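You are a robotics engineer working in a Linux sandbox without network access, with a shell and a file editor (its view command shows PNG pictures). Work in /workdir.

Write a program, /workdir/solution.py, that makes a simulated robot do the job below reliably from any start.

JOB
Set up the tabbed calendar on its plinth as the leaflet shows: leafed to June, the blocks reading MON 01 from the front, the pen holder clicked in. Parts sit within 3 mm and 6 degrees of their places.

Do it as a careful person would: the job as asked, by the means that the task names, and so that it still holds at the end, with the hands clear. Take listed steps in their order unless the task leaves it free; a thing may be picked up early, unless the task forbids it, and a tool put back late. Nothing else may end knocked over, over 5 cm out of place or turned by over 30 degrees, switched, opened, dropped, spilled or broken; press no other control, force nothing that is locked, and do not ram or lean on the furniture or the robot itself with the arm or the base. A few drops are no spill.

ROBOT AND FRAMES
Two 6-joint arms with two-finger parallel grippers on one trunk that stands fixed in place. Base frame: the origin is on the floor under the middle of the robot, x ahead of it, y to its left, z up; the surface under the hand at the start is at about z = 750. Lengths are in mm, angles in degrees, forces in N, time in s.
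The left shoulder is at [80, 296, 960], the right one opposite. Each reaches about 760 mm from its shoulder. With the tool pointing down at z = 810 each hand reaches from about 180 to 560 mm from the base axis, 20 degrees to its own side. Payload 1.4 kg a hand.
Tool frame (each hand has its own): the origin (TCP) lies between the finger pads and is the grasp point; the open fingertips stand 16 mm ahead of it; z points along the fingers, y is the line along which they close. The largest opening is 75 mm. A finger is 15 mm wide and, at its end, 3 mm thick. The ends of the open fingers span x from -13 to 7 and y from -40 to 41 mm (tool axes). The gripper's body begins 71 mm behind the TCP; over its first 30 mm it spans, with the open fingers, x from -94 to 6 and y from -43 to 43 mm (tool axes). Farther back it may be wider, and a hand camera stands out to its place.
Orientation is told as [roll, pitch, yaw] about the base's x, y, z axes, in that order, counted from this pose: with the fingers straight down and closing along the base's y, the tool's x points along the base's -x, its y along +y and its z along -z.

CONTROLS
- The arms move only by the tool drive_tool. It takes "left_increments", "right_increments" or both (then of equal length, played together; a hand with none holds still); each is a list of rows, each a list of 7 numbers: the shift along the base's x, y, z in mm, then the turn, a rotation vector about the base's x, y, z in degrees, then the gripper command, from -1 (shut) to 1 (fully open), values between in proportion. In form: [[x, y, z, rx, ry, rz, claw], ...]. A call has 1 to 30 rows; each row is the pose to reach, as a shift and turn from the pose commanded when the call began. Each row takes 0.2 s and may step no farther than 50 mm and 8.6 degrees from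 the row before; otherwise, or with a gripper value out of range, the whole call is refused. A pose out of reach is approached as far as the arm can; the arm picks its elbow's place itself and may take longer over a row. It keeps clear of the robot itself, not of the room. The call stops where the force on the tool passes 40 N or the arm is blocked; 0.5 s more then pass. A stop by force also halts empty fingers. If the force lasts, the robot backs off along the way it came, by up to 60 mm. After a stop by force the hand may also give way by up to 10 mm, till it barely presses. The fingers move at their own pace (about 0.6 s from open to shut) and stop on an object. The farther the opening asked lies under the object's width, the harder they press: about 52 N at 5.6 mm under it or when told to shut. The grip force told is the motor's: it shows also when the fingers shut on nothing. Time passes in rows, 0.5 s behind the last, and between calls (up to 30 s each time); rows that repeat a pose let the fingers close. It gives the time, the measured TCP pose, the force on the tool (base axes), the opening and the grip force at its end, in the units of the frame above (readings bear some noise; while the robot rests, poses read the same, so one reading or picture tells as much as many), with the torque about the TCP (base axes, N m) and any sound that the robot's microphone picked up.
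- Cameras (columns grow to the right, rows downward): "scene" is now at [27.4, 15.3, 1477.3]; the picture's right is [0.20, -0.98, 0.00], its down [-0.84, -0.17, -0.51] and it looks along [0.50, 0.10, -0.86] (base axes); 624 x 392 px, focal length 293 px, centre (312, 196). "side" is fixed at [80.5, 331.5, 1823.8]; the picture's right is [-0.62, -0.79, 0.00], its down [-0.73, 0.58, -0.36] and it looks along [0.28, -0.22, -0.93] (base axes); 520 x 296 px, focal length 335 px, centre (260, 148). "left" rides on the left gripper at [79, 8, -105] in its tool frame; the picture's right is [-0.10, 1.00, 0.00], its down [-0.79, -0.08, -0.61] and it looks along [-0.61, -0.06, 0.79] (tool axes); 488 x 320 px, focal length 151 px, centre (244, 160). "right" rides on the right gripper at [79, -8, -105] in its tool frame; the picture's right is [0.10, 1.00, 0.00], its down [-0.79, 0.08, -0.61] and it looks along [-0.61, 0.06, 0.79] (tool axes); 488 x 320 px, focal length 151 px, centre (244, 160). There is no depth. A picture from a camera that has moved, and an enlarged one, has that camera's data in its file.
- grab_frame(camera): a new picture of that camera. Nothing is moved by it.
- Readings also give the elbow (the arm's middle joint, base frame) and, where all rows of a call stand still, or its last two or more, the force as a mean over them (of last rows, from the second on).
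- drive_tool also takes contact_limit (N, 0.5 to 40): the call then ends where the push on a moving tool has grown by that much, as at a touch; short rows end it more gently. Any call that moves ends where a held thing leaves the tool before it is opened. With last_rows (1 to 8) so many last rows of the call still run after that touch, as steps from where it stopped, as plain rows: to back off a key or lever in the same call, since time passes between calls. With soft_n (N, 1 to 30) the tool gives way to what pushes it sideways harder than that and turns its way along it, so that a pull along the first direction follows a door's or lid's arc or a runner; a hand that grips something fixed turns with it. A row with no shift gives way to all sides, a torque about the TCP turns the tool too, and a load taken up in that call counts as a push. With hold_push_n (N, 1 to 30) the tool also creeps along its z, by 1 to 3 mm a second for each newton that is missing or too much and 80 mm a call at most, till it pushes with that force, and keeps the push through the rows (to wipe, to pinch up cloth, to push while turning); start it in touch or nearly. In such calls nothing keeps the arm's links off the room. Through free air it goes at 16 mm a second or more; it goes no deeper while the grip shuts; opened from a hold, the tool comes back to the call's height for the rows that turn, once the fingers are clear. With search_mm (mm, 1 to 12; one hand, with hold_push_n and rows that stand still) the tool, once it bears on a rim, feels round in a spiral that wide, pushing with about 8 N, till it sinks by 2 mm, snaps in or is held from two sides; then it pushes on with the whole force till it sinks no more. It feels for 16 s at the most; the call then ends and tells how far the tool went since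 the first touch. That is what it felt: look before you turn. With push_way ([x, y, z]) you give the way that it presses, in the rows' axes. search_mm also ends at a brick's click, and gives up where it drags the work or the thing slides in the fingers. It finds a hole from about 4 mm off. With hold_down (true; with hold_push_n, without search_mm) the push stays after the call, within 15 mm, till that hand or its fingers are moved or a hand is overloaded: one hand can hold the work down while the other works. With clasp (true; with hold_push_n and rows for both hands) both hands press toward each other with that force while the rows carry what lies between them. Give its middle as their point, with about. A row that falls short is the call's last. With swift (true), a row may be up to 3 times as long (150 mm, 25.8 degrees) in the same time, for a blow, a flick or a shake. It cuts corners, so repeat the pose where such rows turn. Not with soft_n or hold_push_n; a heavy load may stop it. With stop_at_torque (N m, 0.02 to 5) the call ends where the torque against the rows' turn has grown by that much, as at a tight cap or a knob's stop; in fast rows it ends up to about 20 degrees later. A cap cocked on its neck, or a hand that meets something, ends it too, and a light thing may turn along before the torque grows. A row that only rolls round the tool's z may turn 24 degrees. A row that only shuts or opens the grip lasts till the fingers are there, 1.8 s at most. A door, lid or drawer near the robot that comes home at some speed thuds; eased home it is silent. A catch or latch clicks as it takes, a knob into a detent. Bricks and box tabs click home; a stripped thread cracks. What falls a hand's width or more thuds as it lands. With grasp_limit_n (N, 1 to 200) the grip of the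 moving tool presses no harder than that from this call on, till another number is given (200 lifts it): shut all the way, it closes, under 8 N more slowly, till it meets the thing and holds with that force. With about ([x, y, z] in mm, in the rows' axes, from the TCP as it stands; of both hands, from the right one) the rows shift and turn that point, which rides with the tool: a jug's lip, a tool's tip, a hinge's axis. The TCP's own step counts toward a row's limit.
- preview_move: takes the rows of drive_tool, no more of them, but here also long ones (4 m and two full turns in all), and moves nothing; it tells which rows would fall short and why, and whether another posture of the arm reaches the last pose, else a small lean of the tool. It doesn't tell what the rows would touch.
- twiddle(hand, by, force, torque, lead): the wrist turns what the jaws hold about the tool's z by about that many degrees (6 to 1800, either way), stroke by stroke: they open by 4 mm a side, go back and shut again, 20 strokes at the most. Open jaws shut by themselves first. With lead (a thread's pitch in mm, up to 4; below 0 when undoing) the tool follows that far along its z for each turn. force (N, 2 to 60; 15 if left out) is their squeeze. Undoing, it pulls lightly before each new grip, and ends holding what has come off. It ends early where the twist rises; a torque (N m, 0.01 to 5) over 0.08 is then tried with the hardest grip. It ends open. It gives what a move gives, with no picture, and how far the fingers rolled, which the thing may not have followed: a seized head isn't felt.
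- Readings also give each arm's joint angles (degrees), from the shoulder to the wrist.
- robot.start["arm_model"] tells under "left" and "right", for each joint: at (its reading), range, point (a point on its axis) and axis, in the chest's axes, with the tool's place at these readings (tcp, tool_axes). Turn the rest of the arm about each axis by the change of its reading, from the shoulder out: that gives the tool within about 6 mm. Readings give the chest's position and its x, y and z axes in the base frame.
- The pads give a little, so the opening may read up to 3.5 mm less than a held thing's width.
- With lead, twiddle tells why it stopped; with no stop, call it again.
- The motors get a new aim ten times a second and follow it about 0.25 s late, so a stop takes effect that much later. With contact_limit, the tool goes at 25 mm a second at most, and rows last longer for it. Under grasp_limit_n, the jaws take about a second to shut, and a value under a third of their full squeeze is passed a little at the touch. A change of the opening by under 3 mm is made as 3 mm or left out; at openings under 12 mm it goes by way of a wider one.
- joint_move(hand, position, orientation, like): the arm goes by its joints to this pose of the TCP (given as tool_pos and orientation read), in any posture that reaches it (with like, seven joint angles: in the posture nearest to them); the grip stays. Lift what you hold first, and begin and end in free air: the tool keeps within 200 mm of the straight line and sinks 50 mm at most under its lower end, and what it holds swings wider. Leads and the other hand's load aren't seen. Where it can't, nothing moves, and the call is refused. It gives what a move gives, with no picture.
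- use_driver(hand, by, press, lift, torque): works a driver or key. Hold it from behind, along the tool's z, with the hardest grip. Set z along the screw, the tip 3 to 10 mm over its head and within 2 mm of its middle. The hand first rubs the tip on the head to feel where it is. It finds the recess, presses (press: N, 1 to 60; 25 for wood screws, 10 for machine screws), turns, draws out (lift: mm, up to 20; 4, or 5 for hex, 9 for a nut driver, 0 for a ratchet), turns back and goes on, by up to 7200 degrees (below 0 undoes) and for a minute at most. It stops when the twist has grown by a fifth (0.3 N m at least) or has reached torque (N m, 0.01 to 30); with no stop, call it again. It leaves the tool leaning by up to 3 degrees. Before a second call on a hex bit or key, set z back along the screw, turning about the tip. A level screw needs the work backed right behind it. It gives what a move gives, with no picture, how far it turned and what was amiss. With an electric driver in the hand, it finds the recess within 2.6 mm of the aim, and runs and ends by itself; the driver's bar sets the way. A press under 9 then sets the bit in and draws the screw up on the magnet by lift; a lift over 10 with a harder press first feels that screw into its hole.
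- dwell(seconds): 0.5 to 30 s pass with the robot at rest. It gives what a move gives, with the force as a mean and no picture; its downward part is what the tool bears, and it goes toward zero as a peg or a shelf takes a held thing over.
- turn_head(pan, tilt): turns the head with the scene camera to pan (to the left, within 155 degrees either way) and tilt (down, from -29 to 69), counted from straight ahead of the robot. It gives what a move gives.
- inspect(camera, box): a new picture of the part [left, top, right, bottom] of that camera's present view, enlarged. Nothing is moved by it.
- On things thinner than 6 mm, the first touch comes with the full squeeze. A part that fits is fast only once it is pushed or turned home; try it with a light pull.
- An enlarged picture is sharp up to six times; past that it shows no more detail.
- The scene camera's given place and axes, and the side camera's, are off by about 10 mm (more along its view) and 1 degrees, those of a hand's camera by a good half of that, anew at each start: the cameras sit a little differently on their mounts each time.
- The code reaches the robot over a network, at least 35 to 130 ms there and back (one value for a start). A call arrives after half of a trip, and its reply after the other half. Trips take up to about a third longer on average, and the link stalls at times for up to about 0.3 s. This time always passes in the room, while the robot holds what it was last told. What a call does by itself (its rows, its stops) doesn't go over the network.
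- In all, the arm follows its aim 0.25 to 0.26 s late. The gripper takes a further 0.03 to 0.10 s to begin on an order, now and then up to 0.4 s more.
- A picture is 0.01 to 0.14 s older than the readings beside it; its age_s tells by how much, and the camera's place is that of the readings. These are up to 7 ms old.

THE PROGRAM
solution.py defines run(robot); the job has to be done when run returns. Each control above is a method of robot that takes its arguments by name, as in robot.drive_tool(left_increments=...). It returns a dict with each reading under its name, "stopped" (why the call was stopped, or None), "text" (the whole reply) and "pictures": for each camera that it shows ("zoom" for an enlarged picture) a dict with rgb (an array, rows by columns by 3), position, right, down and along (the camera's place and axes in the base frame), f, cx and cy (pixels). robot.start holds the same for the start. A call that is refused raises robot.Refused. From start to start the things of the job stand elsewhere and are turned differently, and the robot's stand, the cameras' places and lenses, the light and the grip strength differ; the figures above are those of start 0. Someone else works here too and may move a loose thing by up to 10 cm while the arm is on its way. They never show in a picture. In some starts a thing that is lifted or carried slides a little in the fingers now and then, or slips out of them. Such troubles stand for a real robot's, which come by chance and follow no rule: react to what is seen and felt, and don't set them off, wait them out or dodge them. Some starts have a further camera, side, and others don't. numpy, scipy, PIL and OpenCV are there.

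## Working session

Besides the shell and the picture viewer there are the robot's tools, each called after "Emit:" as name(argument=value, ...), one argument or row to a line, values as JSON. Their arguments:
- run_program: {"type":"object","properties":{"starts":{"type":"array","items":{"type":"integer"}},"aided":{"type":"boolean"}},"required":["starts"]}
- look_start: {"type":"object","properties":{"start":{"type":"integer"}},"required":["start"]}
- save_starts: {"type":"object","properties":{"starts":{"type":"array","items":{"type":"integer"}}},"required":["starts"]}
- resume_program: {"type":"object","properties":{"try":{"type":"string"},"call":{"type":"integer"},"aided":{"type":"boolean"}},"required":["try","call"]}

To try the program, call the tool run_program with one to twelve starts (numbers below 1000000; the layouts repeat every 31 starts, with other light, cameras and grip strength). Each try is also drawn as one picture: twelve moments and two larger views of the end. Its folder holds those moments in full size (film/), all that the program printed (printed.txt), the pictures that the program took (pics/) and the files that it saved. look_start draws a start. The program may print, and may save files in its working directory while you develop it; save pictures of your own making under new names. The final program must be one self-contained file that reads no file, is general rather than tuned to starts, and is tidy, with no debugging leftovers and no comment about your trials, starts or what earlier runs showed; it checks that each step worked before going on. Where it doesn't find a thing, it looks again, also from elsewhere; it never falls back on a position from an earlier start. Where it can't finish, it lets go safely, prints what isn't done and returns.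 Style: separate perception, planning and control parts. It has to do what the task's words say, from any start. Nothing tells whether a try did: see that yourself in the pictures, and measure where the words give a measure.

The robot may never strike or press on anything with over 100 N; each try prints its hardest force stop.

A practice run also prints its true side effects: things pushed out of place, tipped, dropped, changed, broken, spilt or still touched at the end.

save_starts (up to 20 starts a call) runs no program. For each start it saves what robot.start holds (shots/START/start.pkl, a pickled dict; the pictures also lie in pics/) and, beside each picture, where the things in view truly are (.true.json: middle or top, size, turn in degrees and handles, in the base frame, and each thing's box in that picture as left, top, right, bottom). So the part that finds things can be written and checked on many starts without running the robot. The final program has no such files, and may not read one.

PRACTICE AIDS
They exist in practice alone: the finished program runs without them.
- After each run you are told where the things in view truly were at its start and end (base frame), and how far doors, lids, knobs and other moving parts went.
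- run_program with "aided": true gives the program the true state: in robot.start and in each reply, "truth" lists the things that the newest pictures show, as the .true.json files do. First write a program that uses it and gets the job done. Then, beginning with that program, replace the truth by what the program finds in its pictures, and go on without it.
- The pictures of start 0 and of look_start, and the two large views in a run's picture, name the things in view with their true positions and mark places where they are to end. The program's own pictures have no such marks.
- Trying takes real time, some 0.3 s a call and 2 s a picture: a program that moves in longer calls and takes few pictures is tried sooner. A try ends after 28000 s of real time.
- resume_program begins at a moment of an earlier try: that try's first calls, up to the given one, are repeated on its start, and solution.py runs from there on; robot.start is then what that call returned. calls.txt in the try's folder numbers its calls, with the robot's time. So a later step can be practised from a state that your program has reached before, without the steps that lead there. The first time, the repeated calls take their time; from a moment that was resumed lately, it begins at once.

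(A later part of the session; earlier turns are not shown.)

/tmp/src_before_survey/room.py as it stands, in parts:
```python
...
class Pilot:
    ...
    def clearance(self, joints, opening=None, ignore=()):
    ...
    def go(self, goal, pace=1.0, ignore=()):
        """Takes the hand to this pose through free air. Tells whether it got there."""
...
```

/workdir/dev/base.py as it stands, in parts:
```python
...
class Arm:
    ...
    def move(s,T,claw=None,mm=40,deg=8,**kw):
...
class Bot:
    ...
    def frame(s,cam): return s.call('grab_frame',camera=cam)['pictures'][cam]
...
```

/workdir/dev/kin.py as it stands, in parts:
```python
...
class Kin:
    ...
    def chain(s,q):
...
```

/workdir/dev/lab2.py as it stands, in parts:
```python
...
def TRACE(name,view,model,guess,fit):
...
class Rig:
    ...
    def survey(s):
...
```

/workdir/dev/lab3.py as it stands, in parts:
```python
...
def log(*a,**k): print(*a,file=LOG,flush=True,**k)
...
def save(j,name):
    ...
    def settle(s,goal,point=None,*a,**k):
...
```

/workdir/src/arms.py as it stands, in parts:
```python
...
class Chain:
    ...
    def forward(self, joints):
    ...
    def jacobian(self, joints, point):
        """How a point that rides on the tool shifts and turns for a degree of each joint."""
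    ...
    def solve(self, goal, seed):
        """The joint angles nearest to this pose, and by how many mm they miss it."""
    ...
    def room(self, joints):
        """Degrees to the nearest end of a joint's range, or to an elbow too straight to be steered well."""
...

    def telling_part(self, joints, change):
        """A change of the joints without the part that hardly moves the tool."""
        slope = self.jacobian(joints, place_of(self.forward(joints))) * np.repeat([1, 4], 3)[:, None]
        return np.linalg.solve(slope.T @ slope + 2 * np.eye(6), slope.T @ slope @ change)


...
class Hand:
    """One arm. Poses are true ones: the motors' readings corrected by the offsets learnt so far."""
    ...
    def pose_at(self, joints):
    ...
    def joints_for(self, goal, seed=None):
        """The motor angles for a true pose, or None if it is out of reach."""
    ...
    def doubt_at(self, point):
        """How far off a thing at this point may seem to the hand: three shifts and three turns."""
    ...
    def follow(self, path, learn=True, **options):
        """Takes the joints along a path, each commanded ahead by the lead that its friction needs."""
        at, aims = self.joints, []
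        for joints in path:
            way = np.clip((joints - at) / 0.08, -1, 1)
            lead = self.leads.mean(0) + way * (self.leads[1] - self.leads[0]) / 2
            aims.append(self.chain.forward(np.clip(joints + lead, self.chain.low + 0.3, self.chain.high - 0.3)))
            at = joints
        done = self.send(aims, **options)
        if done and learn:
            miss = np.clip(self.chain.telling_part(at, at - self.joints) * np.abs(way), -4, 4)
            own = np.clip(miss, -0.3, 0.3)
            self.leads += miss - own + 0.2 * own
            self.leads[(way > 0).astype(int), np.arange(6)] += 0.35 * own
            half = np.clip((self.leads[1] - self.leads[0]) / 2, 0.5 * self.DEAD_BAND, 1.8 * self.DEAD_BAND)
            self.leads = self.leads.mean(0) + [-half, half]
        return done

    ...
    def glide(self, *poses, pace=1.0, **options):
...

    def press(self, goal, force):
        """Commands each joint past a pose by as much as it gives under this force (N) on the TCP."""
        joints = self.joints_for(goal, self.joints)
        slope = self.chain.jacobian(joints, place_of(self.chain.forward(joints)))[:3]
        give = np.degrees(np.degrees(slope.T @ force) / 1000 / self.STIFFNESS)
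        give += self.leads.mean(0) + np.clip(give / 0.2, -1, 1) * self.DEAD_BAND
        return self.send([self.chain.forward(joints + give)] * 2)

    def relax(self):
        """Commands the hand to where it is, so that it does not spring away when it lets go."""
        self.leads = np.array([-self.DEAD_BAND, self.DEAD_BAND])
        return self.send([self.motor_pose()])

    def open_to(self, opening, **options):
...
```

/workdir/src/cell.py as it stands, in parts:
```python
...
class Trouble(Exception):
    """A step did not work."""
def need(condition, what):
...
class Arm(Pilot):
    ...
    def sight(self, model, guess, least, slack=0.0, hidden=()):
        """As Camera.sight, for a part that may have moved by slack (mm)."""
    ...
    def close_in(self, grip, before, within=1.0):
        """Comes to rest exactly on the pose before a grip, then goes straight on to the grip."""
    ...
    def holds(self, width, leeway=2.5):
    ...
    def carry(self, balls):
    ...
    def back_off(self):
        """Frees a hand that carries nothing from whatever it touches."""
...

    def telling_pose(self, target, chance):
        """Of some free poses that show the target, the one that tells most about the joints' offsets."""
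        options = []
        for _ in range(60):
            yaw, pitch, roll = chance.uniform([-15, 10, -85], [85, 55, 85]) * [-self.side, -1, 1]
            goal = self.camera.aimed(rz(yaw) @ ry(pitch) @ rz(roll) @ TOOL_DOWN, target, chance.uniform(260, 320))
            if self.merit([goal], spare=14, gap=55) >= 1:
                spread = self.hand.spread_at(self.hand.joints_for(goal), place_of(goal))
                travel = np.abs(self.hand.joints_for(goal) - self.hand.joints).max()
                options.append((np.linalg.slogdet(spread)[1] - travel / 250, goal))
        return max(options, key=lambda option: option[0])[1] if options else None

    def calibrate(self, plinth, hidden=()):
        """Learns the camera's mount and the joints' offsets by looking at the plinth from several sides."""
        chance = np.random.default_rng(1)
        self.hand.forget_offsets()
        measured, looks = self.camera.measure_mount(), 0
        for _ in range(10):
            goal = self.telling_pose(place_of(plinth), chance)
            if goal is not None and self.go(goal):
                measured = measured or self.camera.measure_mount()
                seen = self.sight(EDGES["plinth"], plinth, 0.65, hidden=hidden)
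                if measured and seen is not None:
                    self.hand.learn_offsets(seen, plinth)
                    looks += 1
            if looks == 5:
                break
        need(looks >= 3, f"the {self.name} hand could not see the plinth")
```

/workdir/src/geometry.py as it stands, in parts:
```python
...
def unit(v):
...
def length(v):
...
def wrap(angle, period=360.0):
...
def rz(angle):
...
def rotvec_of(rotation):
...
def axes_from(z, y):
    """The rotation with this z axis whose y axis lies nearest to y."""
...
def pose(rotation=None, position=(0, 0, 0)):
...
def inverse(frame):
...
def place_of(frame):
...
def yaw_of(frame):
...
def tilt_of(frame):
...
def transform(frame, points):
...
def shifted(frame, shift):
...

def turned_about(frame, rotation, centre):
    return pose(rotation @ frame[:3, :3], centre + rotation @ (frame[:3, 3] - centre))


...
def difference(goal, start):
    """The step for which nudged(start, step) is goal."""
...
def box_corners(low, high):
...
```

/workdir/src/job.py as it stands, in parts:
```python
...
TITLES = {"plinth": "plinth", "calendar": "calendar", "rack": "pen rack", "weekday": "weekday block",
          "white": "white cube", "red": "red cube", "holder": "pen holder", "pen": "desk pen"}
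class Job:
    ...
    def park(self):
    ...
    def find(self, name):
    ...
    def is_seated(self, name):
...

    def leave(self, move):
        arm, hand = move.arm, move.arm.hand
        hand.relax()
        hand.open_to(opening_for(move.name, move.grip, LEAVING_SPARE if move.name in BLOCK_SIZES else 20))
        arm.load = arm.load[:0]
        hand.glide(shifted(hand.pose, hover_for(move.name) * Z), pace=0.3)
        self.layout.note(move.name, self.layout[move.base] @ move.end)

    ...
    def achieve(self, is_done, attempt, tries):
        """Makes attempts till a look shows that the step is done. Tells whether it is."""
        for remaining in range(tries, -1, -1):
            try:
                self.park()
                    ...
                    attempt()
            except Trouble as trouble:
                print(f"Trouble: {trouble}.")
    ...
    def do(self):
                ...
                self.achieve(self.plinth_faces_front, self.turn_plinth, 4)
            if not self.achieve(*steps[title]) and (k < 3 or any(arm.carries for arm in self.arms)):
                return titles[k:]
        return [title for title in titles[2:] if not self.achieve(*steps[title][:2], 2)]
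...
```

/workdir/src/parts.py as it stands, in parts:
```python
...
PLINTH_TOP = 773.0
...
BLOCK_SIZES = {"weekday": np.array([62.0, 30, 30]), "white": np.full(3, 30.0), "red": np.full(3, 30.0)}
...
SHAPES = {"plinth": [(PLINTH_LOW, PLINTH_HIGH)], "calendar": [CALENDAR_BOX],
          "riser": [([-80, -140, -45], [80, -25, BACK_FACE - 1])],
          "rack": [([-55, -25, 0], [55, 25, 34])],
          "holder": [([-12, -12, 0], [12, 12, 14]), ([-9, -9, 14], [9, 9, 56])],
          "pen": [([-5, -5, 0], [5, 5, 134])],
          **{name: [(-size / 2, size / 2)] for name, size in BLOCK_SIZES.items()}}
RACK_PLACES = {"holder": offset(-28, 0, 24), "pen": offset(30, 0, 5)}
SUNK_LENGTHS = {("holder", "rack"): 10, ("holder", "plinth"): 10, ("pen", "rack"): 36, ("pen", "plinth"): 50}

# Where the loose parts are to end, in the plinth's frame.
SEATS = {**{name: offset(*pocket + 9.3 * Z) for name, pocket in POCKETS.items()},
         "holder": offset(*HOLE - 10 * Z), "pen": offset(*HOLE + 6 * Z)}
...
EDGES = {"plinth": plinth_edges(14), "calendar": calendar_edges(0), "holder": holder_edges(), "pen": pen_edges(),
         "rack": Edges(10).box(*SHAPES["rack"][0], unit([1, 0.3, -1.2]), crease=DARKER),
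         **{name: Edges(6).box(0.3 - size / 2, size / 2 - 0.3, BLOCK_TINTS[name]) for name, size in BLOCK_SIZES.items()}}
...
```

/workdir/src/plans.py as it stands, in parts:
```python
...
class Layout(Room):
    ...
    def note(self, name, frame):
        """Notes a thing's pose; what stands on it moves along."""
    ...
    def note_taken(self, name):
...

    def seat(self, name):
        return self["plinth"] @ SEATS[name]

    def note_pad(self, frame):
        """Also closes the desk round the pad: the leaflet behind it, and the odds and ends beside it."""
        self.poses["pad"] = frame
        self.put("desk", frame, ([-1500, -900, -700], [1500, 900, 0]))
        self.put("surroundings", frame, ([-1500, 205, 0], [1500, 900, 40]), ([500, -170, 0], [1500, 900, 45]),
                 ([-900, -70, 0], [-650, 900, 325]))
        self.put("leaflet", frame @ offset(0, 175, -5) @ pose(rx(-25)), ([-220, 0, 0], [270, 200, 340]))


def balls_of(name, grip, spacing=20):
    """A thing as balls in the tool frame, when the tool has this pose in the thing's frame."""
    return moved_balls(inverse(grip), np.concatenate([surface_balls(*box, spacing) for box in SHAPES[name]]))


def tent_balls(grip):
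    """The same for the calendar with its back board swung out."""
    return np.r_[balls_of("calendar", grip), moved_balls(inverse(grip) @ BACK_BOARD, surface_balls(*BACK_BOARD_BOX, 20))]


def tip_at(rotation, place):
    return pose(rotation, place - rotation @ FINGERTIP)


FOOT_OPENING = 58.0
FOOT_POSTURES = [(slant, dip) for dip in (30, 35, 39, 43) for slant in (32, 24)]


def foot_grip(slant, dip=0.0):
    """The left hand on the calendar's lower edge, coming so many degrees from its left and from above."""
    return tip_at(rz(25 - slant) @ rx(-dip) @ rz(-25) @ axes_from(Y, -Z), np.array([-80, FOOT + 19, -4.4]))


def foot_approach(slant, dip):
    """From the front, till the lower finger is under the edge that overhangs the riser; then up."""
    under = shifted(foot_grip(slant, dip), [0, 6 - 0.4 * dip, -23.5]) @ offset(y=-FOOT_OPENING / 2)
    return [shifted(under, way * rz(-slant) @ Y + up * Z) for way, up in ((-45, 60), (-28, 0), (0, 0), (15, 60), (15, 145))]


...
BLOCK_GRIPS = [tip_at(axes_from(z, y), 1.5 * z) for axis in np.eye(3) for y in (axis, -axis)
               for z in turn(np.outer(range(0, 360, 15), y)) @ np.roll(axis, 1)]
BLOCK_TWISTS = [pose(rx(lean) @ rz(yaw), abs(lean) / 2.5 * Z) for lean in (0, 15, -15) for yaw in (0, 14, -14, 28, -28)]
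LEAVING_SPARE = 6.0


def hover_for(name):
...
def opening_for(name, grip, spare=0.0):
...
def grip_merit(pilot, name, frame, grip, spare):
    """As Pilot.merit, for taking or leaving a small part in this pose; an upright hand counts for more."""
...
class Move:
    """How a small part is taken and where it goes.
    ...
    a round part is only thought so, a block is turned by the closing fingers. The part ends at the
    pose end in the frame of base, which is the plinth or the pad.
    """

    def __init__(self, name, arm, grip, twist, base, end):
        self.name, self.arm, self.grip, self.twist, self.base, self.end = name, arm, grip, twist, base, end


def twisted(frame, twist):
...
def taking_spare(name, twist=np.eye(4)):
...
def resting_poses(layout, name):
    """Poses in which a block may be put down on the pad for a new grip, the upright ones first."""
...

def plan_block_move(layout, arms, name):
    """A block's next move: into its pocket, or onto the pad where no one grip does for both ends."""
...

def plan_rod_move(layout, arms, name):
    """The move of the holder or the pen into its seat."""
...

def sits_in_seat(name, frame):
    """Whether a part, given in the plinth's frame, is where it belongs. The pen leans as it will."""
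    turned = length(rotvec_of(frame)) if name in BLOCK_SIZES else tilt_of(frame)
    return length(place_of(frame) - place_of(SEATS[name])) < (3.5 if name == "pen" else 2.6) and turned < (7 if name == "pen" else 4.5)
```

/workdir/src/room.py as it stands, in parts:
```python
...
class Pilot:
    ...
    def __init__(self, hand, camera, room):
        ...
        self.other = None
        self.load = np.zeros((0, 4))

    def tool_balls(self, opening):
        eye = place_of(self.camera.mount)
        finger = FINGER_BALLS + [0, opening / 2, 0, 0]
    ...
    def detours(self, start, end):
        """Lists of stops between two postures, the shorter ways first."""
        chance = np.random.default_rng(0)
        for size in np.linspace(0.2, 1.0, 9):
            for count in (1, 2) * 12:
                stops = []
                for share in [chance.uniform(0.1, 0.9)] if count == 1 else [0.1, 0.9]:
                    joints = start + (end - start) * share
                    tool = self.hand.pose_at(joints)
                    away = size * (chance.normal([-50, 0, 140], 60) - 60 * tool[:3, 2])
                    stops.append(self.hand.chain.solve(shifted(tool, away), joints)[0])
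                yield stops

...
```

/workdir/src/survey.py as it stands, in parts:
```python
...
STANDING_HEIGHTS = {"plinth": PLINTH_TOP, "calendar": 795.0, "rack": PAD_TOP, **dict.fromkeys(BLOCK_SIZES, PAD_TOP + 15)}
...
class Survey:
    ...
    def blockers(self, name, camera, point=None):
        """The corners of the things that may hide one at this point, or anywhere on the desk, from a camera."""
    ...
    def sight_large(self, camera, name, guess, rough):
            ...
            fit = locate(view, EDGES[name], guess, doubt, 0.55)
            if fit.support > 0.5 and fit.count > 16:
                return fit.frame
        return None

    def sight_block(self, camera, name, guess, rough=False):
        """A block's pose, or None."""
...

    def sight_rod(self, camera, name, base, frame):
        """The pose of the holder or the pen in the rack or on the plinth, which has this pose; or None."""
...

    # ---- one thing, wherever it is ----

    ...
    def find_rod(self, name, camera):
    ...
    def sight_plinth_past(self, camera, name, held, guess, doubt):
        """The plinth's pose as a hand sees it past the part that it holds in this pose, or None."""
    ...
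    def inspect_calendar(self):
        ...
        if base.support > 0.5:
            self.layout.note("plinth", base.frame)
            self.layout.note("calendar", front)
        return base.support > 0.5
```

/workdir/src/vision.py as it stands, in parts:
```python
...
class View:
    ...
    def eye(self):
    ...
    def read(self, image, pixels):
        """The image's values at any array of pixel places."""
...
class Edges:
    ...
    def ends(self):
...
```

View /tmp/a.png

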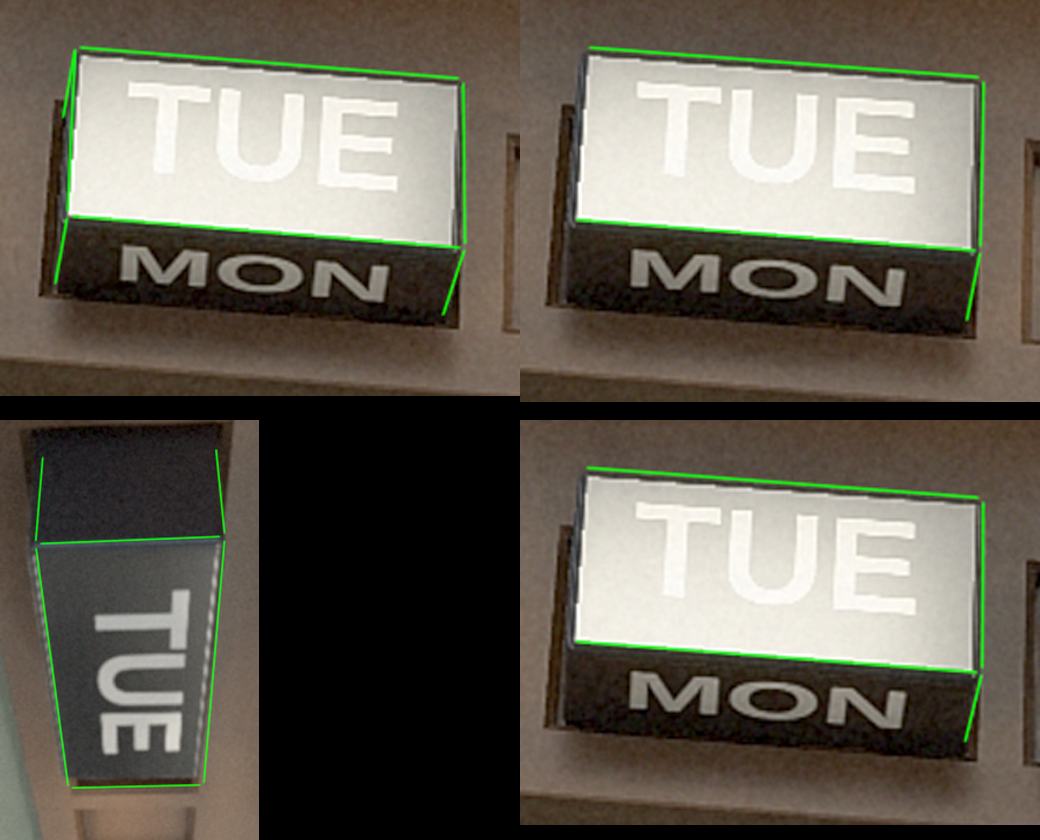

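```bash
cd /workdir; cp -r src /tmp/src_040; python3 - <<'E'
import re
def sub(path,a,b):
    s=open(path).read();assert s.count(a)==1,(path,a,s.count(a));open(path,'w').write(s.replace(a,b))
# routes
sub('src/room.py','''        self.load = np.zeros((0, 4))

    def tool_balls''','''        self.load = np.zeros((0, 4))
        self.chance = np.random.default_rng(0)

    def tool_balls''')
sub('src/room.py','''            if all(self.hand.chain.room(stop) > 3 and self.clearance(stop, ignore=ignore) > 22 for stop in stops) \\''','''            if all(self.clearance(stop, ignore=ignore) > 22 for stop in stops) \\''')
sub('src/room.py','''        chance = np.random.default_rng(0)
        for size in np.linspace(0.2, 1.0, 9):
            for count in (1, 2) * 12:
                stops = []
                for share in [chance.uniform(0.1, 0.9)] if count == 1 else [0.1, 0.9]:
                    joints = start + (end - start) * share
                    tool = self.hand.pose_at(joints)
                    away = size * (chance.normal([-50, 0, 140], 60) - 60 * tool[:3, 2])
                    stops.append(self.hand.chain.solve(shifted(tool, away), joints)[0])
                yield stops''','''        chain = self.hand.chain
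        for size in np.linspace(0.2, 1.2, 11):
            for count in (1, 2) * 12:
                stops = []
                for share in [self.chance.uniform(0.1, 1)] if count == 1 else [0.1, self.chance.uniform(0.85, 1)]:
                    joints = start + (end - start) * share
                    tool = chain.forward(joints)
                    away = size * (self.chance.normal([-50, 0, 140], 60) - 60 * tool[:3, 2])
                    stops.append(chain.within_range(chain.solve(shifted(tool, away), joints)[0], 6))
                yield stops''')
sub('src/arms.py','''    def telling_part(''','''    def within_range(self, joints, spare):
        low = np.where(np.arange(6) == 2, self.STRAIGHT_ELBOW, self.low)
        return np.clip(joints, low + spare, self.high - spare)

    def telling_part(''')
s=open('src/arms.py').read()
a=s.index('    def press(self');b=s.index('    def relax(self')
s=s[:a]+'''    def press(self, goal, force, rows=1):
        """Takes each joint past a pose by as much as it gives under this force (N) on the TCP."""
        joints = self.joints_for(goal, self.joints)
        if joints is None:
            return False
        slope = self.chain.jacobian(joints, place_of(self.chain.forward(joints)))[:3]
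        give = np.degrees(np.degrees(slope.T @ force) / 1000 / self.STIFFNESS)
        return self.follow(np.linspace(self.joints, joints + give, rows + 1)[1:], learn=False)

'''+s[b:]
open('src/arms.py','w').write(s)
sub('src/arms.py','''        at, aims = self.joints, []
        for joints in path:
            way = np.clip((joints - at) / 0.08, -1, 1)''','''        at, aims = self.joints, []
        for joints in path:
            way = np.clip((joints - at) / 0.08, -1, 1)''')
sub('src/cell.py','''    def telling_pose(self, target, chance):''','''    def telling_pose(self, target):''')
sub('src/cell.py','''chance.uniform([-15, 10, -85]''','''self.chance.uniform([-15, 10, -85]''')
sub('src/cell.py','''target, chance.uniform(260, 320))''','''target, self.chance.uniform(260, 320))''')
sub('src/cell.py','''        chance = np.random.default_rng(1)
''','')
sub('src/cell.py','''self.telling_pose(place_of(plinth), chance)''','''self.telling_pose(place_of(plinth))''')
# levelling
sub('src/geometry.py','''def turned_about(''','''def levelled(frame, height):
    return pose(rz(yaw_of(frame)), [*frame[:2, 3], height])


def turned_about(''')
sub('src/survey.py','''            if fit.support > 0.5 and fit.count > 16:
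                return fit.frame
        return None''','''            if fit.support > 0.5 and fit.count > 16:
                return fit.frame if name == "calendar" else levelled(fit.frame, STANDING_HEIGHTS[name])
        return None''')
sub('src/survey.py','''            self.layout.note("plinth", base.frame)
            self.layout.note("calendar", front)''','''            self.layout.note("plinth", levelled(base.frame, PLINTH_TOP))
            self.layout.note("calendar", front)''')
E
grep -n "def find_rod" -A22 src/survey.py
```

```text
139:    def find_rod(self, name, camera):
140-        for base in sorted(("rack", "plinth"), key=lambda each: each != self.layout.bases.get(name, "rack")):
141-            frame = self.sight_rod(camera, name, base, self.layout[base]) if self.find(base, camera) else None
142-            if frame is not None:
143-                self.layout.note(name, frame)
144-                return True
145-        return False
146-
147-    def sight_part(self, camera, name):
148-        """A small part's pose as a hand sees it from near by, or None."""
149-        if name in BLOCK_SIZES:
150-            return self.sight_block(camera, name, self.layout[name])
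151-        base = self.layout.bases[name]
152-        guess = self.layout[base]
153-        frame = camera.sight(EDGES[base], guess, camera.doubt_at(place_of(guess)), 0.5, self.blockers(base, camera))
154-        return None if frame is None else self.sight_rod(camera, name, base, frame)
155-
156-    def sight_plinth_past(self, camera, name, held, guess, doubt):
157-        """The plinth's pose as a hand sees it past the part that it holds in this pose, or None."""
158-        hidden = [transform(held, box_corners(*SHAPES[name][-1])), *self.blockers("plinth", camera)]
159-        return camera.sight(FINE_PLINTH_EDGES, guess, doubt, 0.5, hidden)
160-
161-    # ---- the calendar ----
```

```bash
cd /workdir; python3 - <<'E'
def sub(path,a,b):
    s=open(path).read();assert s.count(a)==1,(path,a,s.count(a));open(path,'w').write(s.replace(a,b))
def between(path,a,b,new):
    s=open(path).read();i=s.index(a);k=s.index(b,i);open(path,'w').write(s[:i]+new+s[k:])
between('src/survey.py','    def sight_rod(','    # ---- one thing, wherever','''    def sight_base(self, camera, base):
        """The pose of the rack or the plinth as this camera sees it, or None."""
        guess = self.layout[base]
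        return camera.sight(EDGES[base], guess, camera.doubt_at(place_of(guess)), 0.5, self.blockers(base, camera))

    def sight_rod(self, camera, name, base, frame):
        """The pose of the holder or the pen in the rack or on the plinth, which has this pose; or None."""
        guess = frame @ (RACK_PLACES if base == "rack" else SEATS)[name]
        model = EDGES[name].above(guess, guess[2, 3] + SUNK_LENGTHS[name, base])
        return camera.sight(model, guess, ROD_PLAY[name, base], 0.5)

''')
between('src/survey.py','    def find_rod(','    def sight_plinth_past','''    def find_rod(self, name, camera):
        for base in sorted(("rack", "plinth"), key=lambda each: each != self.layout.bases.get(name, "rack")):
            if camera is self.head:
                seen = self.layout[base] if self.find(base, camera) else None
            else:
                seen = self.sight_base(camera, base) if base in self.layout.poses else None
            frame = None if seen is None else self.sight_rod(camera, name, base, seen)
            if frame is not None:
                self.layout.note(name, self.layout[base] @ inverse(seen) @ frame)
                return True
        return False

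    def sight_part(self, camera, name):
        """A small part's pose as a hand sees it from near by, or None."""
        if name in BLOCK_SIZES:
            return self.sight_block(camera, name, self.layout[name])
        seen = self.sight_base(camera, self.layout.bases[name])
        return None if seen is None else self.sight_rod(camera, name, self.layout.bases[name], seen)

''')
sub('src/parts.py','''("pen", "plinth"): 50}
''','''("pen", "plinth"): 50}
ROD_PLAY = {("holder", "rack"): (1, 1, 0.7, 0.7, 0.7, 0.1), ("holder", "plinth"): (0.5, 0.5, 3, 3, 3, 0.1),
            ("pen", "rack"): (1, 1, 0.7, 2, 2, 0.1), ("pen", "plinth"): (1, 1, 4, 4, 4, 0.1)}
''')
# plans
sub('src/plans.py','''    pose end in the frame of base, which is the plinth or the pad.
    """

    def __init__(self, name, arm, grip, twist, base, end):
        self.name, self.arm, self.grip, self.twist, self.base, self.end = name, arm, grip, twist, base, end
''','''    pose end in the frame of base, which is the plinth or the pad. For a block that goes into its
    pocket, dip lists the poses by which it is felt into it.
    """

    def __init__(self, name, arm, grip, twist, base, end, dip=None):
        self.name, self.arm, self.grip, self.twist = name, arm, grip, twist
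        self.base, self.end, self.dip = base, end, dip
''')
between('src/plans.py','def plan_block_move(','def plan_rod_move','''def dip_poses(name, way):
    """A block's poses, in the plinth's frame, for feeling it into the corner of its pocket that lies this way.

    It is tilted so that its own corner is lowest: over the pocket, dipped in, drawn against two walls, and laid flat.
    """
    corner = BLOCK_SIZES[name] / 2 * [*way, -1]
    slopes = np.degrees(DIP / BLOCK_SIZES[name][:2]) * way
    tilted, home = rx(-slopes[1]) @ ry(slopes[0]), transform(SEATS[name], corner)
    return [pose(rotation, home + [*np.multiply(way, ahead), up] - rotation @ corner)
            for rotation, ahead, up in ((tilted, -5, 11), (tilted, -5, 0.5), (tilted, 3.5, 0), (np.eye(3), 2.5, 0))]


def plan_dip(layout, arm, name, grip):
    """The poses by which a block can be felt into its pocket in this grip, or None."""
    dips = (dip_poses(name, way) for way in ((-1, -1), (1, -1), (-1, 1), (1, 1)))
    return next((dip for dip in dips if all(grip_merit(arm, name, layout["plinth"] @ frame, grip, 0) > 0.1 for frame in dip[1:3])), None)


def plan_block_move(layout, arms, name):
    """A block's next move: into its pocket, or onto the pad where no one grip does for both ends."""
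    def usable(frame, holds, spare, least):
        merits = {(arm, k): grip_merit(arm, name, frame, BLOCK_GRIPS[k], spare) for arm, k in holds}
        return {hold: merit for hold, merit in merits.items() if merit > least}

    def shared(first, second):
        return max((hold for hold in first if hold in second), key=lambda hold: min(first[hold], second[hold]), default=None)

    every = list(itertools.product(arms, range(len(BLOCK_GRIPS))))
    seating = usable(layout.seat(name), every, LEAVING_SPARE, 0)
    dips = {(arm, k): plan_dip(layout, arm, name, BLOCK_GRIPS[k]) for arm, k in seating}
    for least, twist in itertools.product((0.35, 0.0), BLOCK_TWISTS):
        end = {hold: merit for hold, merit in seating.items() if merit > least and dips[hold]}
        start = end and usable(twisted(layout[name], twist), every, taking_spare(name, twist), least)
        if hold := shared(start, end):
            return Move(name, hold[0], BLOCK_GRIPS[hold[1]], twist, "plinth", SEATS[name], dips[hold])
        for stop in resting_poses(layout, name) if start else ():
            hold = shared(start, usable(stop, start, taking_spare(name), least))
            if hold and (tilt_of(layout[name]) - tilt_of(stop) > 45 or usable(stop, end, taking_spare(name), least)):
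                return Move(name, hold[0], BLOCK_GRIPS[hold[1]], twist, "pad", inverse(layout["pad"]) @ stop)
    return None


''')
sub('src/plans.py','''LEAVING_SPARE = 6.0
''','''LEAVING_SPARE, DIP = 6.0, 4.3
''')
between('src/plans.py','def sits_in_seat','XXXX' if 0 else '    return length(place_of(frame)','''def sits_in_seat(name, frame):
    """Whether a part, given in the plinth's frame, is where it belongs. The pen leans as it will."""
    shift, angle = {"holder": (5, 3.5), "pen": (6, 9)}.get(name, (3.2, 6.5))
    turned = length(rotvec_of(frame)) if name in BLOCK_SIZES else tilt_of(frame)
''')
s=open('src/plans.py').read();i=s.index('    return length(place_of(frame) - place_of(SEATS');open('src/plans.py','w').write(s[:i]+'    return length(place_of(frame) - place_of(SEATS[name])) < shift and turned < angle\n')
between('src/job.py','    def seat(self, name):','    def leave(self','''    def seat(self, name):
        """Takes a small part, unless a hand has it already, and brings it to its seat or to a stop on the way.

        A holder that is in its hole is only pressed on: a pull would lift the plinth.
        """
        if not any(arm.carries for arm in self.arms):
            self.move = (plan_block_move if name in BLOCK_SIZES else plan_rod_move)(self.layout, self.arms[::-1], name)
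            need(self.move is not None, f"the {TITLES[name]} is out of reach")
            self.move.arm.other.park()
            if not self.grasp(self.move):
                return self.move.arm.back_off()
            if name == "holder" and self.layout.bases[name] == "plinth":
                self.press_home(self.move, self.layout["plinth"] @ inverse(self.layout["plinth"]) @ self.move.arm.hand.pose)
                return self.leave(self.move)
            self.lift(self.move)
        if self.move.dip:
            self.feel_into_pocket(self.move)
        elif name == "holder":
            self.plug_in(self.move)
        else:
            self.set_down(self.move)
        self.leave(self.move)

    def grasp(self, move):
        """Shuts the fingers on a part. Tells False, with the part's pose put right, if it lies otherwise than was thought."""
        arm, hand, name, grip = move.arm, move.arm.hand, move.name, move.grip
        guess, up = self.layout[name], hover_for(name) * Z
        hand.open_to(opening_for(name, grip, taking_spare(name, move.twist)))
        need(arm.go(shifted(twisted(guess, move.twist) @ grip, up)), f"there is no way to the {TITLES[name]}")
        seen = self.survey.sight_part(arm.camera, name)
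        need(seen is not None, f"the {TITLES[name]} is not where it was")
        if name in RACK_PLACES:
            seen = pose(axes_from(seen[:3, 2], guess[:3, 1]), place_of(seen))
        if (np.abs(difference(seen, guess)) > [15, 15, 10, 15, 15, 15]).any():
            self.layout.note(name, seen)
            return False
        goal = twisted(seen, move.twist) @ grip
        arm.close_in(goal, shifted(goal, 0.55 * up), within=1.5)
        hand.open_to(0, grasp_limit_n=200)
        need(arm.holds(opening_for(name, grip) - 1, 4), f"the fingers missed the {TITLES[name]}")
        return True

    def lift(self, move):
        arm, name = move.arm, move.name
        arm.hand.glide(shifted(arm.hand.pose, hover_for(name) * Z), pace=0.3)
        need(arm.holds(opening_for(name, move.grip) - 1), f"the {TITLES[name]} slipped from the fingers")
        self.layout.note_taken(name)
        arm.carry(balls_of(name, move.grip, 10))
        self.grip = move.grip
        self.measure_grip(move)

    def measure_grip(self, move):
        """Tells whether the held part shows where it was, or near it."""
        grip = move.arm.camera.measure_grip(EDGES[move.name], self.grip)
        self.grip = self.grip if grip is None else grip
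        return grip is not None

    def bring(self, move, near):
        """Brings the held part to rest in this pose near its place. Gives the pose of its base as the hand sees it."""
        arm, hand, name = move.arm, move.arm.hand, move.name
        base = self.layout[move.base]
        above = shifted(base @ move.end @ self.grip, hover_for(name) * Z)
        need(arm.go(above, pace=0.7), f"there is no way for the {TITLES[name]}")
        hand.settle(above, within=np.full(6, 2.0), tries=2)
        need(arm.carries, f"the {TITLES[name]} slipped from the fingers")
        need(self.measure_grip(move), f"the {TITLES[name]} is not to be seen in the hand")
        foot = place_of(inverse(self.grip))
        if move.base == "plinth":
            base = self.survey.sight_plinth_past(arm.camera, name, hand.pose @ inverse(self.grip), base, (4, 4, 1.5, 0.7, 0.7, 1.2))
            need(base is not None, "the plinth is not where it was")
            hand.glide(shifted(base @ near @ self.grip, 4 * Z), pace=0.25)
            hand.settle(shifted(base @ near @ self.grip, 4 * Z), foot, tries=3)
            nearer = self.survey.sight_plinth_past(arm.camera, name, hand.pose @ inverse(self.grip), base, (1, 1, 0.5, 0.3, 0.3, 0.4))
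            base = base if nearer is None else nearer
        hand.glide(base @ near @ self.grip, pace=0.25)
        hand.settle(base @ near @ self.grip, foot)
        return base

    def set_down(self, move):
        base = self.bring(move, shifted(move.end, (44 if move.name == "pen" else 7) * Z))
        move.arm.hand.glide(base @ move.end @ self.grip, pace=0.06, learn=False)
        move.arm.hand.press(base @ move.end @ self.grip, -1.5 * Z)

    def feel_into_pocket(self, move):
        """Dips a corner of the block into the pocket and draws it against two walls, where it has to sink in."""
        hand, (over, *dip) = move.arm.hand, move.dip
        base = self.bring(move, over)
        dipped, drawn, flat = (base @ frame @ self.grip for frame in dip)
        way = np.r_[unit(place_of(drawn) - place_of(dipped))[:2], 0]
        hand.press(dipped, -1.5 * Z, rows=4)
        touch = lowest_height(move.name, hand.pose @ inverse(self.grip))
        hand.press(drawn, 3 * way - 1.5 * Z, rows=5)
        hand.press(flat, 1.5 * way - 3 * Z, rows=4)
        if lowest_height(move.name, hand.pose @ inverse(self.grip)) > touch + 1.5:
            hand.glide(shifted(hand.pose, hover_for(move.name) * Z), pace=0.3)
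            raise Trouble(f"the {TITLES[move.name]} did not sink into its pocket")
        middle = shifted(hand.pose, -2.2 * way)
        hand.relax()
        hand.glide(shifted(middle, 1.5 * Z), learn=False)
        hand.press(middle, -1.5 * Z)

    def plug_in(self, move):
        base = self.bring(move, shifted(move.end, 12 * Z))
        hand, goal = move.arm.hand, base @ move.end @ self.grip
        self.link.sounds = ""
        hand.glide(goal, pace=0.06, learn=False)
        hand.press(goal, -6 * Z)
        if difference(hand.pose, goal)[2] > 8.5:
            hand.relax()
            hand.glide(shifted(goal, hover_for("holder") * Z), pace=0.3)
            raise Trouble("the pen holder missed its hole")
        self.press_home(move, goal)

    def press_home(self, move, goal):
        """Presses the holder harder and harder till it clicks; then the loosened fingers press its collar flat."""
        hand = move.arm.hand
        for force in range(10, 35, 4):
            if "snap" in self.link.sounds or not hand.press(goal, -force * Z):
                break
        self.clicked = "snap" in self.link.sounds
        hand.relax()
        collar = shifted(hand.pose, -12 * Z)
        hand.open_to(0, grasp_limit_n=3)
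        for force in (5, 12, 20):
            hand.press(collar, -force * Z, rows=2)

''')
sub('src/job.py','self.press_home(self.move, self.layout["plinth"] @ inverse(self.layout["plinth"]) @ self.move.arm.hand.pose)','self.press_home(self.move, self.move.arm.hand.pose)')
sub('src/plans.py','def plan_dip(','''def lowest_height(name, frame):
    return float(transform(frame, box_corners(*SHAPES[name][0]))[:, 2].min())


def plan_dip(''')
sub('src/job.py','''            except Trouble as trouble:''','''            except (Trouble, self.link.robot.Refused) as trouble:''')
sub('src/job.py','''            if not self.achieve(*steps[title]) and (k < 3 or any(arm.carries for arm in self.arms)):
                return titles[k:]''','''            done = self.achieve(*steps[title])
            if not done and (k < 3 or any(arm.carries for arm in self.arms) or "holder" in title and not self.clicked):
                return titles[k:]''')
E
cat >> dev/lab3.py <<'E'
def true_of(j,name):
    T=j.link.readings.get('truth',[]);p=[t for t in T if t['name']=='calendar plinth']
    key={'weekday':'weekday block','holder':'pen holder','pen':'desk pen'}.get(name,'date cube')
    if not p: return None
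    P=pose(rz(p[0]['yaw']),np.array(p[0]['centre'])+[0,0,9]);c=[(transform(inverse(P),t['centre']),t) for t in T if t['name']==key]
    if not c: return None
    c,t=min(c,key=lambda e:length((e[0]-place_of(SEATS[name]))[:2]));return c,wrap(t['yaw']-p[0]['yaw']),t.get('tilt',0)
if '/runs/' in os.getcwd():
    _bring=Job.bring
    def bring(j,move,near):
        base=_bring(j,move,near);t=true_of(j,move.name)
        if t and move.base=='plinth':
            b=inverse(base)@move.arm.hand.pose@inverse(j.grip);mid={'holder':28,'pen':67}.get(move.name,0)
            log('## hover',move.name,move.arm.name,'true-believed',t[0]-transform(b,[0,0,mid]),'tilt',t[2],round(tilt_of(b)),'toolz',(inverse(base)@move.arm.hand.pose)[:3,2],'grip',difference(j.grip,move.grip),'call',j.link.robot._n-1)
            j.base_seen=base;save(j,f'hover_{j.link.robot._n-1}')
        return base
    Job.bring=bring
    _press=Hand.press
    def press(s,goal,force,rows=1):
        r=_press(s,goal,force,rows);j=sys._getframe(1).f_locals.get('self');t=isinstance(j,Job) and true_of(j,j.move.name)
        if t: print('   pressed',np.array(force),'off goal',difference(s.pose,goal),'true',t[0]-place_of(SEATS[j.move.name]),t[1:],file=TRACE,flush=True)
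        return r
    Hand.press=press
E
(time ./py dev/mock.py 0 15 3) 2>&1 | tail -30
```

```text
The calendar is set up.
mock 0 clock 397.2 calls 294 cpu 19
The calendar is set up.
mock 15 clock 374.6 calls 278 cpu 16
The calendar is set up.
mock 3 clock 372.4 calls 275 cpu 23

real	0m58.576s
user	0m58.240s
sys	0m0.379s
```

Emit:
run_program(
  starts=[0,13],
  aided=true,
)

```text
start 0: the program ran to its end; ended at 530 s after 429 calls; force stops 0; side effects: none; picture: runs/041_start0/film.png
truly, at the start (base frame, mm): calendar plinth middle [469.0, 116.0, 764.0], turned -90.0 degrees; date cube middle [420.0, -233.0, 770.0], turned 65.0 degrees; tabbed calendar middle [438.0, 453.0, 794.0], turned -90.0 degrees; weekday block middle [387.0, -141.0, 770.0], turned -3.0 degrees; date cube middle [323.0, -6.0, 770.0], turned -24.0 degrees; desk pen middle [540.0, -177.0, 827.0], turned -90.0 degrees; pen holder middle [541.0, -119.0, 807.0], turned -90.0 degrees; pen middle [440.0, -510.0, 755.0], turned -10.0 degrees; pen middle [400.0, -555.0, 755.0], turned 5.0 degrees; desk pad middle [441.0, 153.0, 752.0], turned -90.0 degrees; back board middle [426.0, 453.0, 792.0], turned to -0.0 degrees (shut 0.0, open 28.0); highlighter middle [420.0, -605.0, 759.0], turned -4.0 degrees; tabbed january leaf middle [447.0, 451.0, 798.0], turned to -0.0 degrees (shut 0.0, open 329.0); tabbed march leaf middle [447.0, 451.0, 798.0], turned to -0.0 degrees (shut 0.0, open 329.0); tabbed may leaf middle [447.0, 451.0, 797.0], turned to -0.0 degrees (shut 0.0, open 329.0); tabbed july leaf middle [448.0, 451.0, 797.0], turned to -0.0 degrees (shut 0.0, open 329.0)
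truly, at the end (base frame, mm): calendar plinth middle [469.0, 116.0, 764.0], turned -90.0 degrees; date cube middle [406.0, 137.0, 782.0], turned -90.0 degrees; tabbed calendar middle [481.0, 134.0, 855.0], turned -91.0 degrees; weekday block middle [406.0, 196.0, 782.0], turned -90.0 degrees; date cube middle [406.0, 97.0, 782.0], turned -90.0 degrees; desk pen middle [416.0, -19.0, 846.0], turned -91.0 degrees; pen holder middle [416.0, -19.0, 791.0], turned -56.0 degrees; pen middle [400.0, -555.0, 755.0], turned 5.0 degrees; memo block middle [465.0, 452.0, 773.0], turned -91.0 degrees; pen middle [440.0, -510.0, 755.0], turned -10.0 degrees; highlighter middle [420.0, -605.0, 759.0], turned -4.0 degrees; pad of post slips middle [370.0, -750.0, 754.0], turned -86.0 degrees; sticky notes middle [590.0, -580.0, 755.0], turned -78.0 degrees
truly, parts that move: back board turns from 0 (shut) to 28 (open) degrees: -0 at the start, -0 to 28 on the way, 28 at the end; tabbed january leaf turns from 0 (shut) to 329 (open) degrees: -0 at the start, -0 to 330.1 on the way, 329.2 at the end; tabbed march leaf turns from 0 (shut) to 329 (open) degrees: -0 at the start, -0 to 329.9 on the way, 329.2 at the end; tabbed may leaf turns from 0 (shut) to 329 (open) degrees: -0 at the start, -0 to 329.3 on the way, 329.2 at the end; tabbed july leaf turns from 0 (shut) to 329 (open) degrees: -0 at the start, -0 to -0 on the way, -0 at the end; tabbed february leaf turns from 0 (shut) to 329 (open) degrees: -0 at the start, -0 to 330.1 on the way, 329.2 at the end; tabbed april leaf turns from 0 (shut) to 329 (open) degrees: -0 at the start, -0 to 329.9 on the way, 329.2 at the end; tabbed june leaf turns from 0 (shut) to 329 (open) degrees: -0 at the start, -0 to -0 on the way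, -0 at the end
The calendar is set up.

start 13: the program ran to its end; ended at 484 s after 398 calls; force stops 0; side effects: none; picture: runs/041_start13/film.png
truly, at the start (base frame, mm): calendar plinth middle [416.0, -88.0, 764.0], turned -90.0 degrees; date cube middle [418.0, -419.0, 770.0], turned 125.0 degrees; tabbed calendar middle [383.0, 250.0, 794.0], turned -90.0 degrees; weekday block middle [350.0, -368.0, 770.0], turned -169.0 degrees; date cube middle [479.0, -478.0, 770.0], turned 166.0 degrees; desk pen middle [487.0, -380.0, 827.0], turned -90.0 degrees; pen holder middle [488.0, -322.0, 807.0], turned -90.0 degrees; desk pad middle [388.0, -50.0, 752.0], turned -90.0 degrees; back board middle [372.0, 250.0, 792.0], turned to -0.0 degrees (shut 0.0, open 28.0); tabbed january leaf middle [392.0, 248.0, 798.0], turned to -0.0 degrees (shut 0.0, open 329.0); tabbed march leaf middle [393.0, 248.0, 798.0], turned to -0.0 degrees (shut 0.0, open 329.0); tabbed may leaf middle [393.0, 248.0, 797.0], turned to -0.0 degrees (shut 0.0, open 329.0); tabbed july leaf middle [393.0, 248.0, 797.0], turned to -0.0 degrees (shut 0.0, open 329.0); tabbed september leaf middle [394.0, 248.0, 796.0], turned to -0.0 degrees (shut 0.0, open 329.0); tabbed november leaf middle [394.0, 248.0, 796.0], turned to -0.0 degrees (shut 0.0, open 329.0); tabbed february leaf middle [392.0, 252.0, 798.0], turned to -0.0 degrees (shut 0.0, open 329.0)
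truly, at the end (base frame, mm): calendar plinth middle [416.0, -87.0, 764.0], turned -90.0 degrees; date cube middle [353.0, -64.0, 782.0], turned -90.0 degrees; tabbed calendar middle [428.0, -68.0, 855.0], turned -91.0 degrees; weekday block middle [353.0, -7.0, 782.0], turned -90.0 degrees; date cube middle [353.0, -106.0, 782.0], turned -90.0 degrees; desk pen middle [487.0, -380.0, 827.0], turned -90.0 degrees; pen holder middle [364.0, -226.0, 795.0], turned 142.0 degrees; drilled block middle [488.0, -350.0, 772.0], turned -90.0 degrees; pen middle [390.0, -710.0, 755.0], turned -10.0 degrees; memo block middle [409.0, 251.0, 773.0], turned -92.0 degrees; pen middle [350.0, -755.0, 755.0], turned 5.0 degrees; highlighter middle [370.0, -805.0, 759.0], turned -4.0 degrees
truly, parts that move: back board turns from 0 (shut) to 28 (open) degrees: -0 at the start, -0 to 28 on the way, 28 at the end; tabbed january leaf turns from 0 (shut) to 329 (open) degrees: -0 at the start, -0 to 329.9 on the way, 329.2 at the end; tabbed march leaf turns from 0 (shut) to 329 (open) degrees: -0 at the start, -0 to 329.8 on the way, 329.2 at the end; tabbed may leaf turns from 0 (shut) to 329 (open) degrees: -0 at the start, -0 to 329.2 on the way, 329.2 at the end; tabbed july leaf turns from 0 (shut) to 329 (open) degrees: -0 at the start, -0 to -0 on the way, -0 at the end; tabbed september leaf turns from 0 (shut) to 329 (open) degrees: -0 at the start, -0 to -0 on the way, -0 at the end; tabbed november leaf turns from 0 (shut) to 329 (open) degrees: -0 at the start, -0 to -0 on the way, -0 at the end; tabbed february leaf turns from 0 (shut) to 329 (open) degrees: -0 at the start, -0 to 329.9 on the way, 329.2 at the end
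Trouble: the pen holder is not where it was.
Trouble: the pen holder is not where it was.
Trouble: the pen holder is not where it was.
Trouble: the pen holder is not where it was.
Trouble: the pen holder is not where it was.
Trouble: the pen holder is not where it was.
Not done: seating the pen holder; seating the desk pen.
```

```bash
cd /workdir; cat > sm <<'E'
#!/bin/bash
# sm RUN : short summary of the checks and attempts
for r in "$@"; do d=$(ls -d /workdir/runs/$r*); for x in $d; do echo "== $(basename $x)"; grep -E '^##|HALT' $x/log.txt | awk '/^## (is_ready|get_ready|plinth_faces_front True|calendar_stands False|turn_leaf|seat_.* None|shows_june False)/{next} /is_seated.*False \[ *-?[0-9][0-9][0-9]/{next} {print}' | sed -E 's/ +/ /g; s/^## //; s/\[ /[/g' | awk '{ if ($1 ~ /is_seated/ && !last) {sub(/ t [0-9.]+ .*/,"")} print }' | cut -c1-170; grep '^## ' $x/log.txt | grep -E 'cale\[' | tail -1 | sed -E 's/.* t [0-9.]+ /END /; s/ +/ /g; s/\[ /[/g'; done; done
E
chmod +x sm; ./sm 041; cat > tr <<'E'
#!/bin/bash
# tr RUN from to
awk -v a=$2 -v b=$3 '{ if ($1 ~ /^[0-9]+$/) { if ($1>b) exit; p=($1>=a) } if (p) print }' /workdir/runs/$1/trace.txt | sed -E 's#/send2##; s/ +/ /g; s/\[ /[/g' | cut -c1-170
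E
chmod +x tr
```

```text
== 041_start0
stand_calendar None call 108 t 130.7 
calendar_stands True [2.7 3.5 0. ] m0 call 112 t 139.2 cale[2.6 4.7 -0.8] 0/76
shows_june True [-0.9 0.4 0. ] m5 call 176 t 248.1 cale[-0.4 1.7 -0.8] -1/76
calendar_is_centred True [-0.9 0.3 0. ] m5 call 177 t 248.1 cale[-0.4 1.7 -0.8] -1/76
hover weekday left true-believed [0.3 -1. -0.1] tilt 9 9 toolz [0.1 0.6 -0.8] grip [0.1 -2. -0.6 2.3 -0.1 0.1] call 233
is_seated_weekday True [-0.4 -0.6 -0.1 -1.8 -2.1 -0.6] call 245
hover white right true-believed [0.6 0.3 -0.1] tilt 13 12 toolz [-0.1 0.7 -0.7] grip [-0.1 -0.2 1.3 2.5 0. -0. ] call 292
is_seated_white True [0.7 -0.8 0.1 -0.1 0.4 0. ] call 305
hover red left true-believed [3.1 0.3 -1.8] tilt 8 12 toolz [0.3 0.1 -0.9] grip [0.4 -0.2 -1.4 0. 4.7 0.1] call 322
is_seated_red True [0.3 -0.5 -0. -2.5 -0.7 0.1] call 334
hover holder right true-believed [3.5 -0.4 1.8] tilt 4 0 toolz [-0.3 -0. -1. ] grip [-0.8 -0.4 -1.1 0.4 -2.7 -0. ] call 363
is_seated_holder True [0.3 0.1 2.7 1.5 0.3 -0. ] call 379
hover pen right true-believed [0. -2.4 -1.3] tilt 1 0 toolz [-0.1 0.2 -1. ] grip [0.2 0.3 1.4 -0.3 0.9 -0. ] call 406
is_seated_pen True [0.7 0.3 1.3 -0.1 -0.5 0. ] call 415
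shows_june True [-0.8 0.3 0. ] m5 call 416 t 525.9 cube[1.7 -0.6 -0.3] 0/0 cale[-0.4 0.7 -0.8] -1/76 bloc[-0.4 -0.6 -0.3] 0/0 cube[0.7 -0.6 -0.3] 0/0 pen[0.9 0.4 0. ] -1/
calendar_is_centred True [-0.8 0.3 0. ] m5 call 417 t 525.9 cube[1.7 -0.6 -0.3] 0/0 cale[-0.4 0.7 -0.8] -1/76 bloc[-0.4 -0.6 -0.3] 0/0 cube[0.7 -0.6 -0.3] 0/0 pen[0.9 0.4
is_seated_weekday True [-0.5 -0.5 -0.3 -1.8 -2.2 -0. ] call 419
is_seated_white True [0.6 -0.8 0.1 -0. 0.4 -0.1] call 421
is_seated_red True [0.2 -0.5 -0. -2.7 -0.7 0.1] call 423
is_seated_holder True [0.3 0.1 2.9 1.7 -0. 0. ] call 426
is_seated_pen True [0.7 0.3 1.3 -0.2 -0.5 0. ] call 429
END cube[1.7 -0.6 -0.3] 0/0 cale[-0.4 0.7 -0.8] -1/76 bloc[-0.4 -0.6 -0.3] 0/0 cube[0.7 -0.6 -0.3] 0/0 pen[0.9 0.4 0. ] -1/1 hold[0.9 0.4 0. ] 34/0
== 041_start13
stand_calendar None call 109 t 128.9 
calendar_stands True [2.6 3.5 0. ] m0 call 112 t 136.4 cale[2.6 3.7 -0.8] 0/76
shows_june True [-1.5 -0.2 0. ] m5 call 171 t 236.4 cale[-1.4 0.7 -0.8] -1/76
calendar_is_centred True [-1.4 -0.1 0. ] m5 call 172 t 236.4 cale[-1.4 0.7 -0.8] -1/76
hover weekday right true-believed [-0.5 0. 0.4] tilt 9 9 toolz [0.1 0.1 -1. ] grip [-1.7 -0.3 -0.4 0.1 -1. 0.1] call 193
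is_seated_weekday True [-0.4 -0.5 0.1 -3.2 3.9 2.1] call 206
hover white right true-believed [0.3 0.2 -2.4] tilt 11 11 toolz [-0.2 0.1 -1. ] grip [-0.5 -0.4 1.6 -0.1 2.8 -0.3] call 232
is_seated_white True [-0.3 -0.8 0.1 0.7 -0.4 -0.2] call 244
hover red right true-believed [2.4 0.6 0.8] tilt 10 11 toolz [-0.2 0.1 -1. ] grip [1.9 -0.3 2.8 -0.1 1.7 -0.3] call 267
is_seated_red True [0.7 -0.9 -0.1 -2.5 0.9 -0.5] call 279
hover holder right true-believed [-0.6 -1.7 -1. ] tilt 1 0 toolz [0. 0. -1.] grip [-2.3 0. -1.5 0.1 -0.2 0. ] call 304
is_seated_holder False [0.5 0.1 7.4 -0.5 9. 0. ] call 325
TROUBLE seat_holder the pen holder is not where it was call 328 t 406.7 [0.0, 42.1]
is_seated_holder False [0.5 0.1 7.5 -0.4 8.9 0. ] call 337
TROUBLE seat_holder the pen holder is not where it was call 340 t 420.8 [0.0, 42.1]
is_seated_holder False [0.5 0.1 7.4 -0.4 9. 0. ] call 349
TROUBLE seat_holder the pen holder is not where it was call 353 t 434.9 [0.0, 42.1]
is_seated_holder False [0.5 0.1 7.5 -0.4 8.9 0. ] call 362
TROUBLE seat_holder the pen holder is not where it was call 365 t 449.2 [0.0, 42.1]
is_seated_holder False [0.5 0.2 7.5 -0.3 9. 0. ] call 374
TROUBLE seat_holder the pen holder is not where it was call 377 t 463.7 [0.0, 42.1]
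is_seated_holder False [0.6 0.1 7.4 -0.5 8.9 0. ] call 386
TROUBLE seat_holder the pen holder is not where it was call 389 t 477.6 [0.0, 42.1]
is_seated_holder False [0.6 0.1 7.3 -0.5 8.9 0. ] call 398
END cube[-0.3 -0.6 -0.3] 0/0 cale[-1.4 0.7 -0.8] -1/76 bloc[-0.4 -0.6 -0.3] 0/0 cube[0.7 -0.6 -0.3] 0/0 hold[4.9 1.4 4. ] -128/11
```

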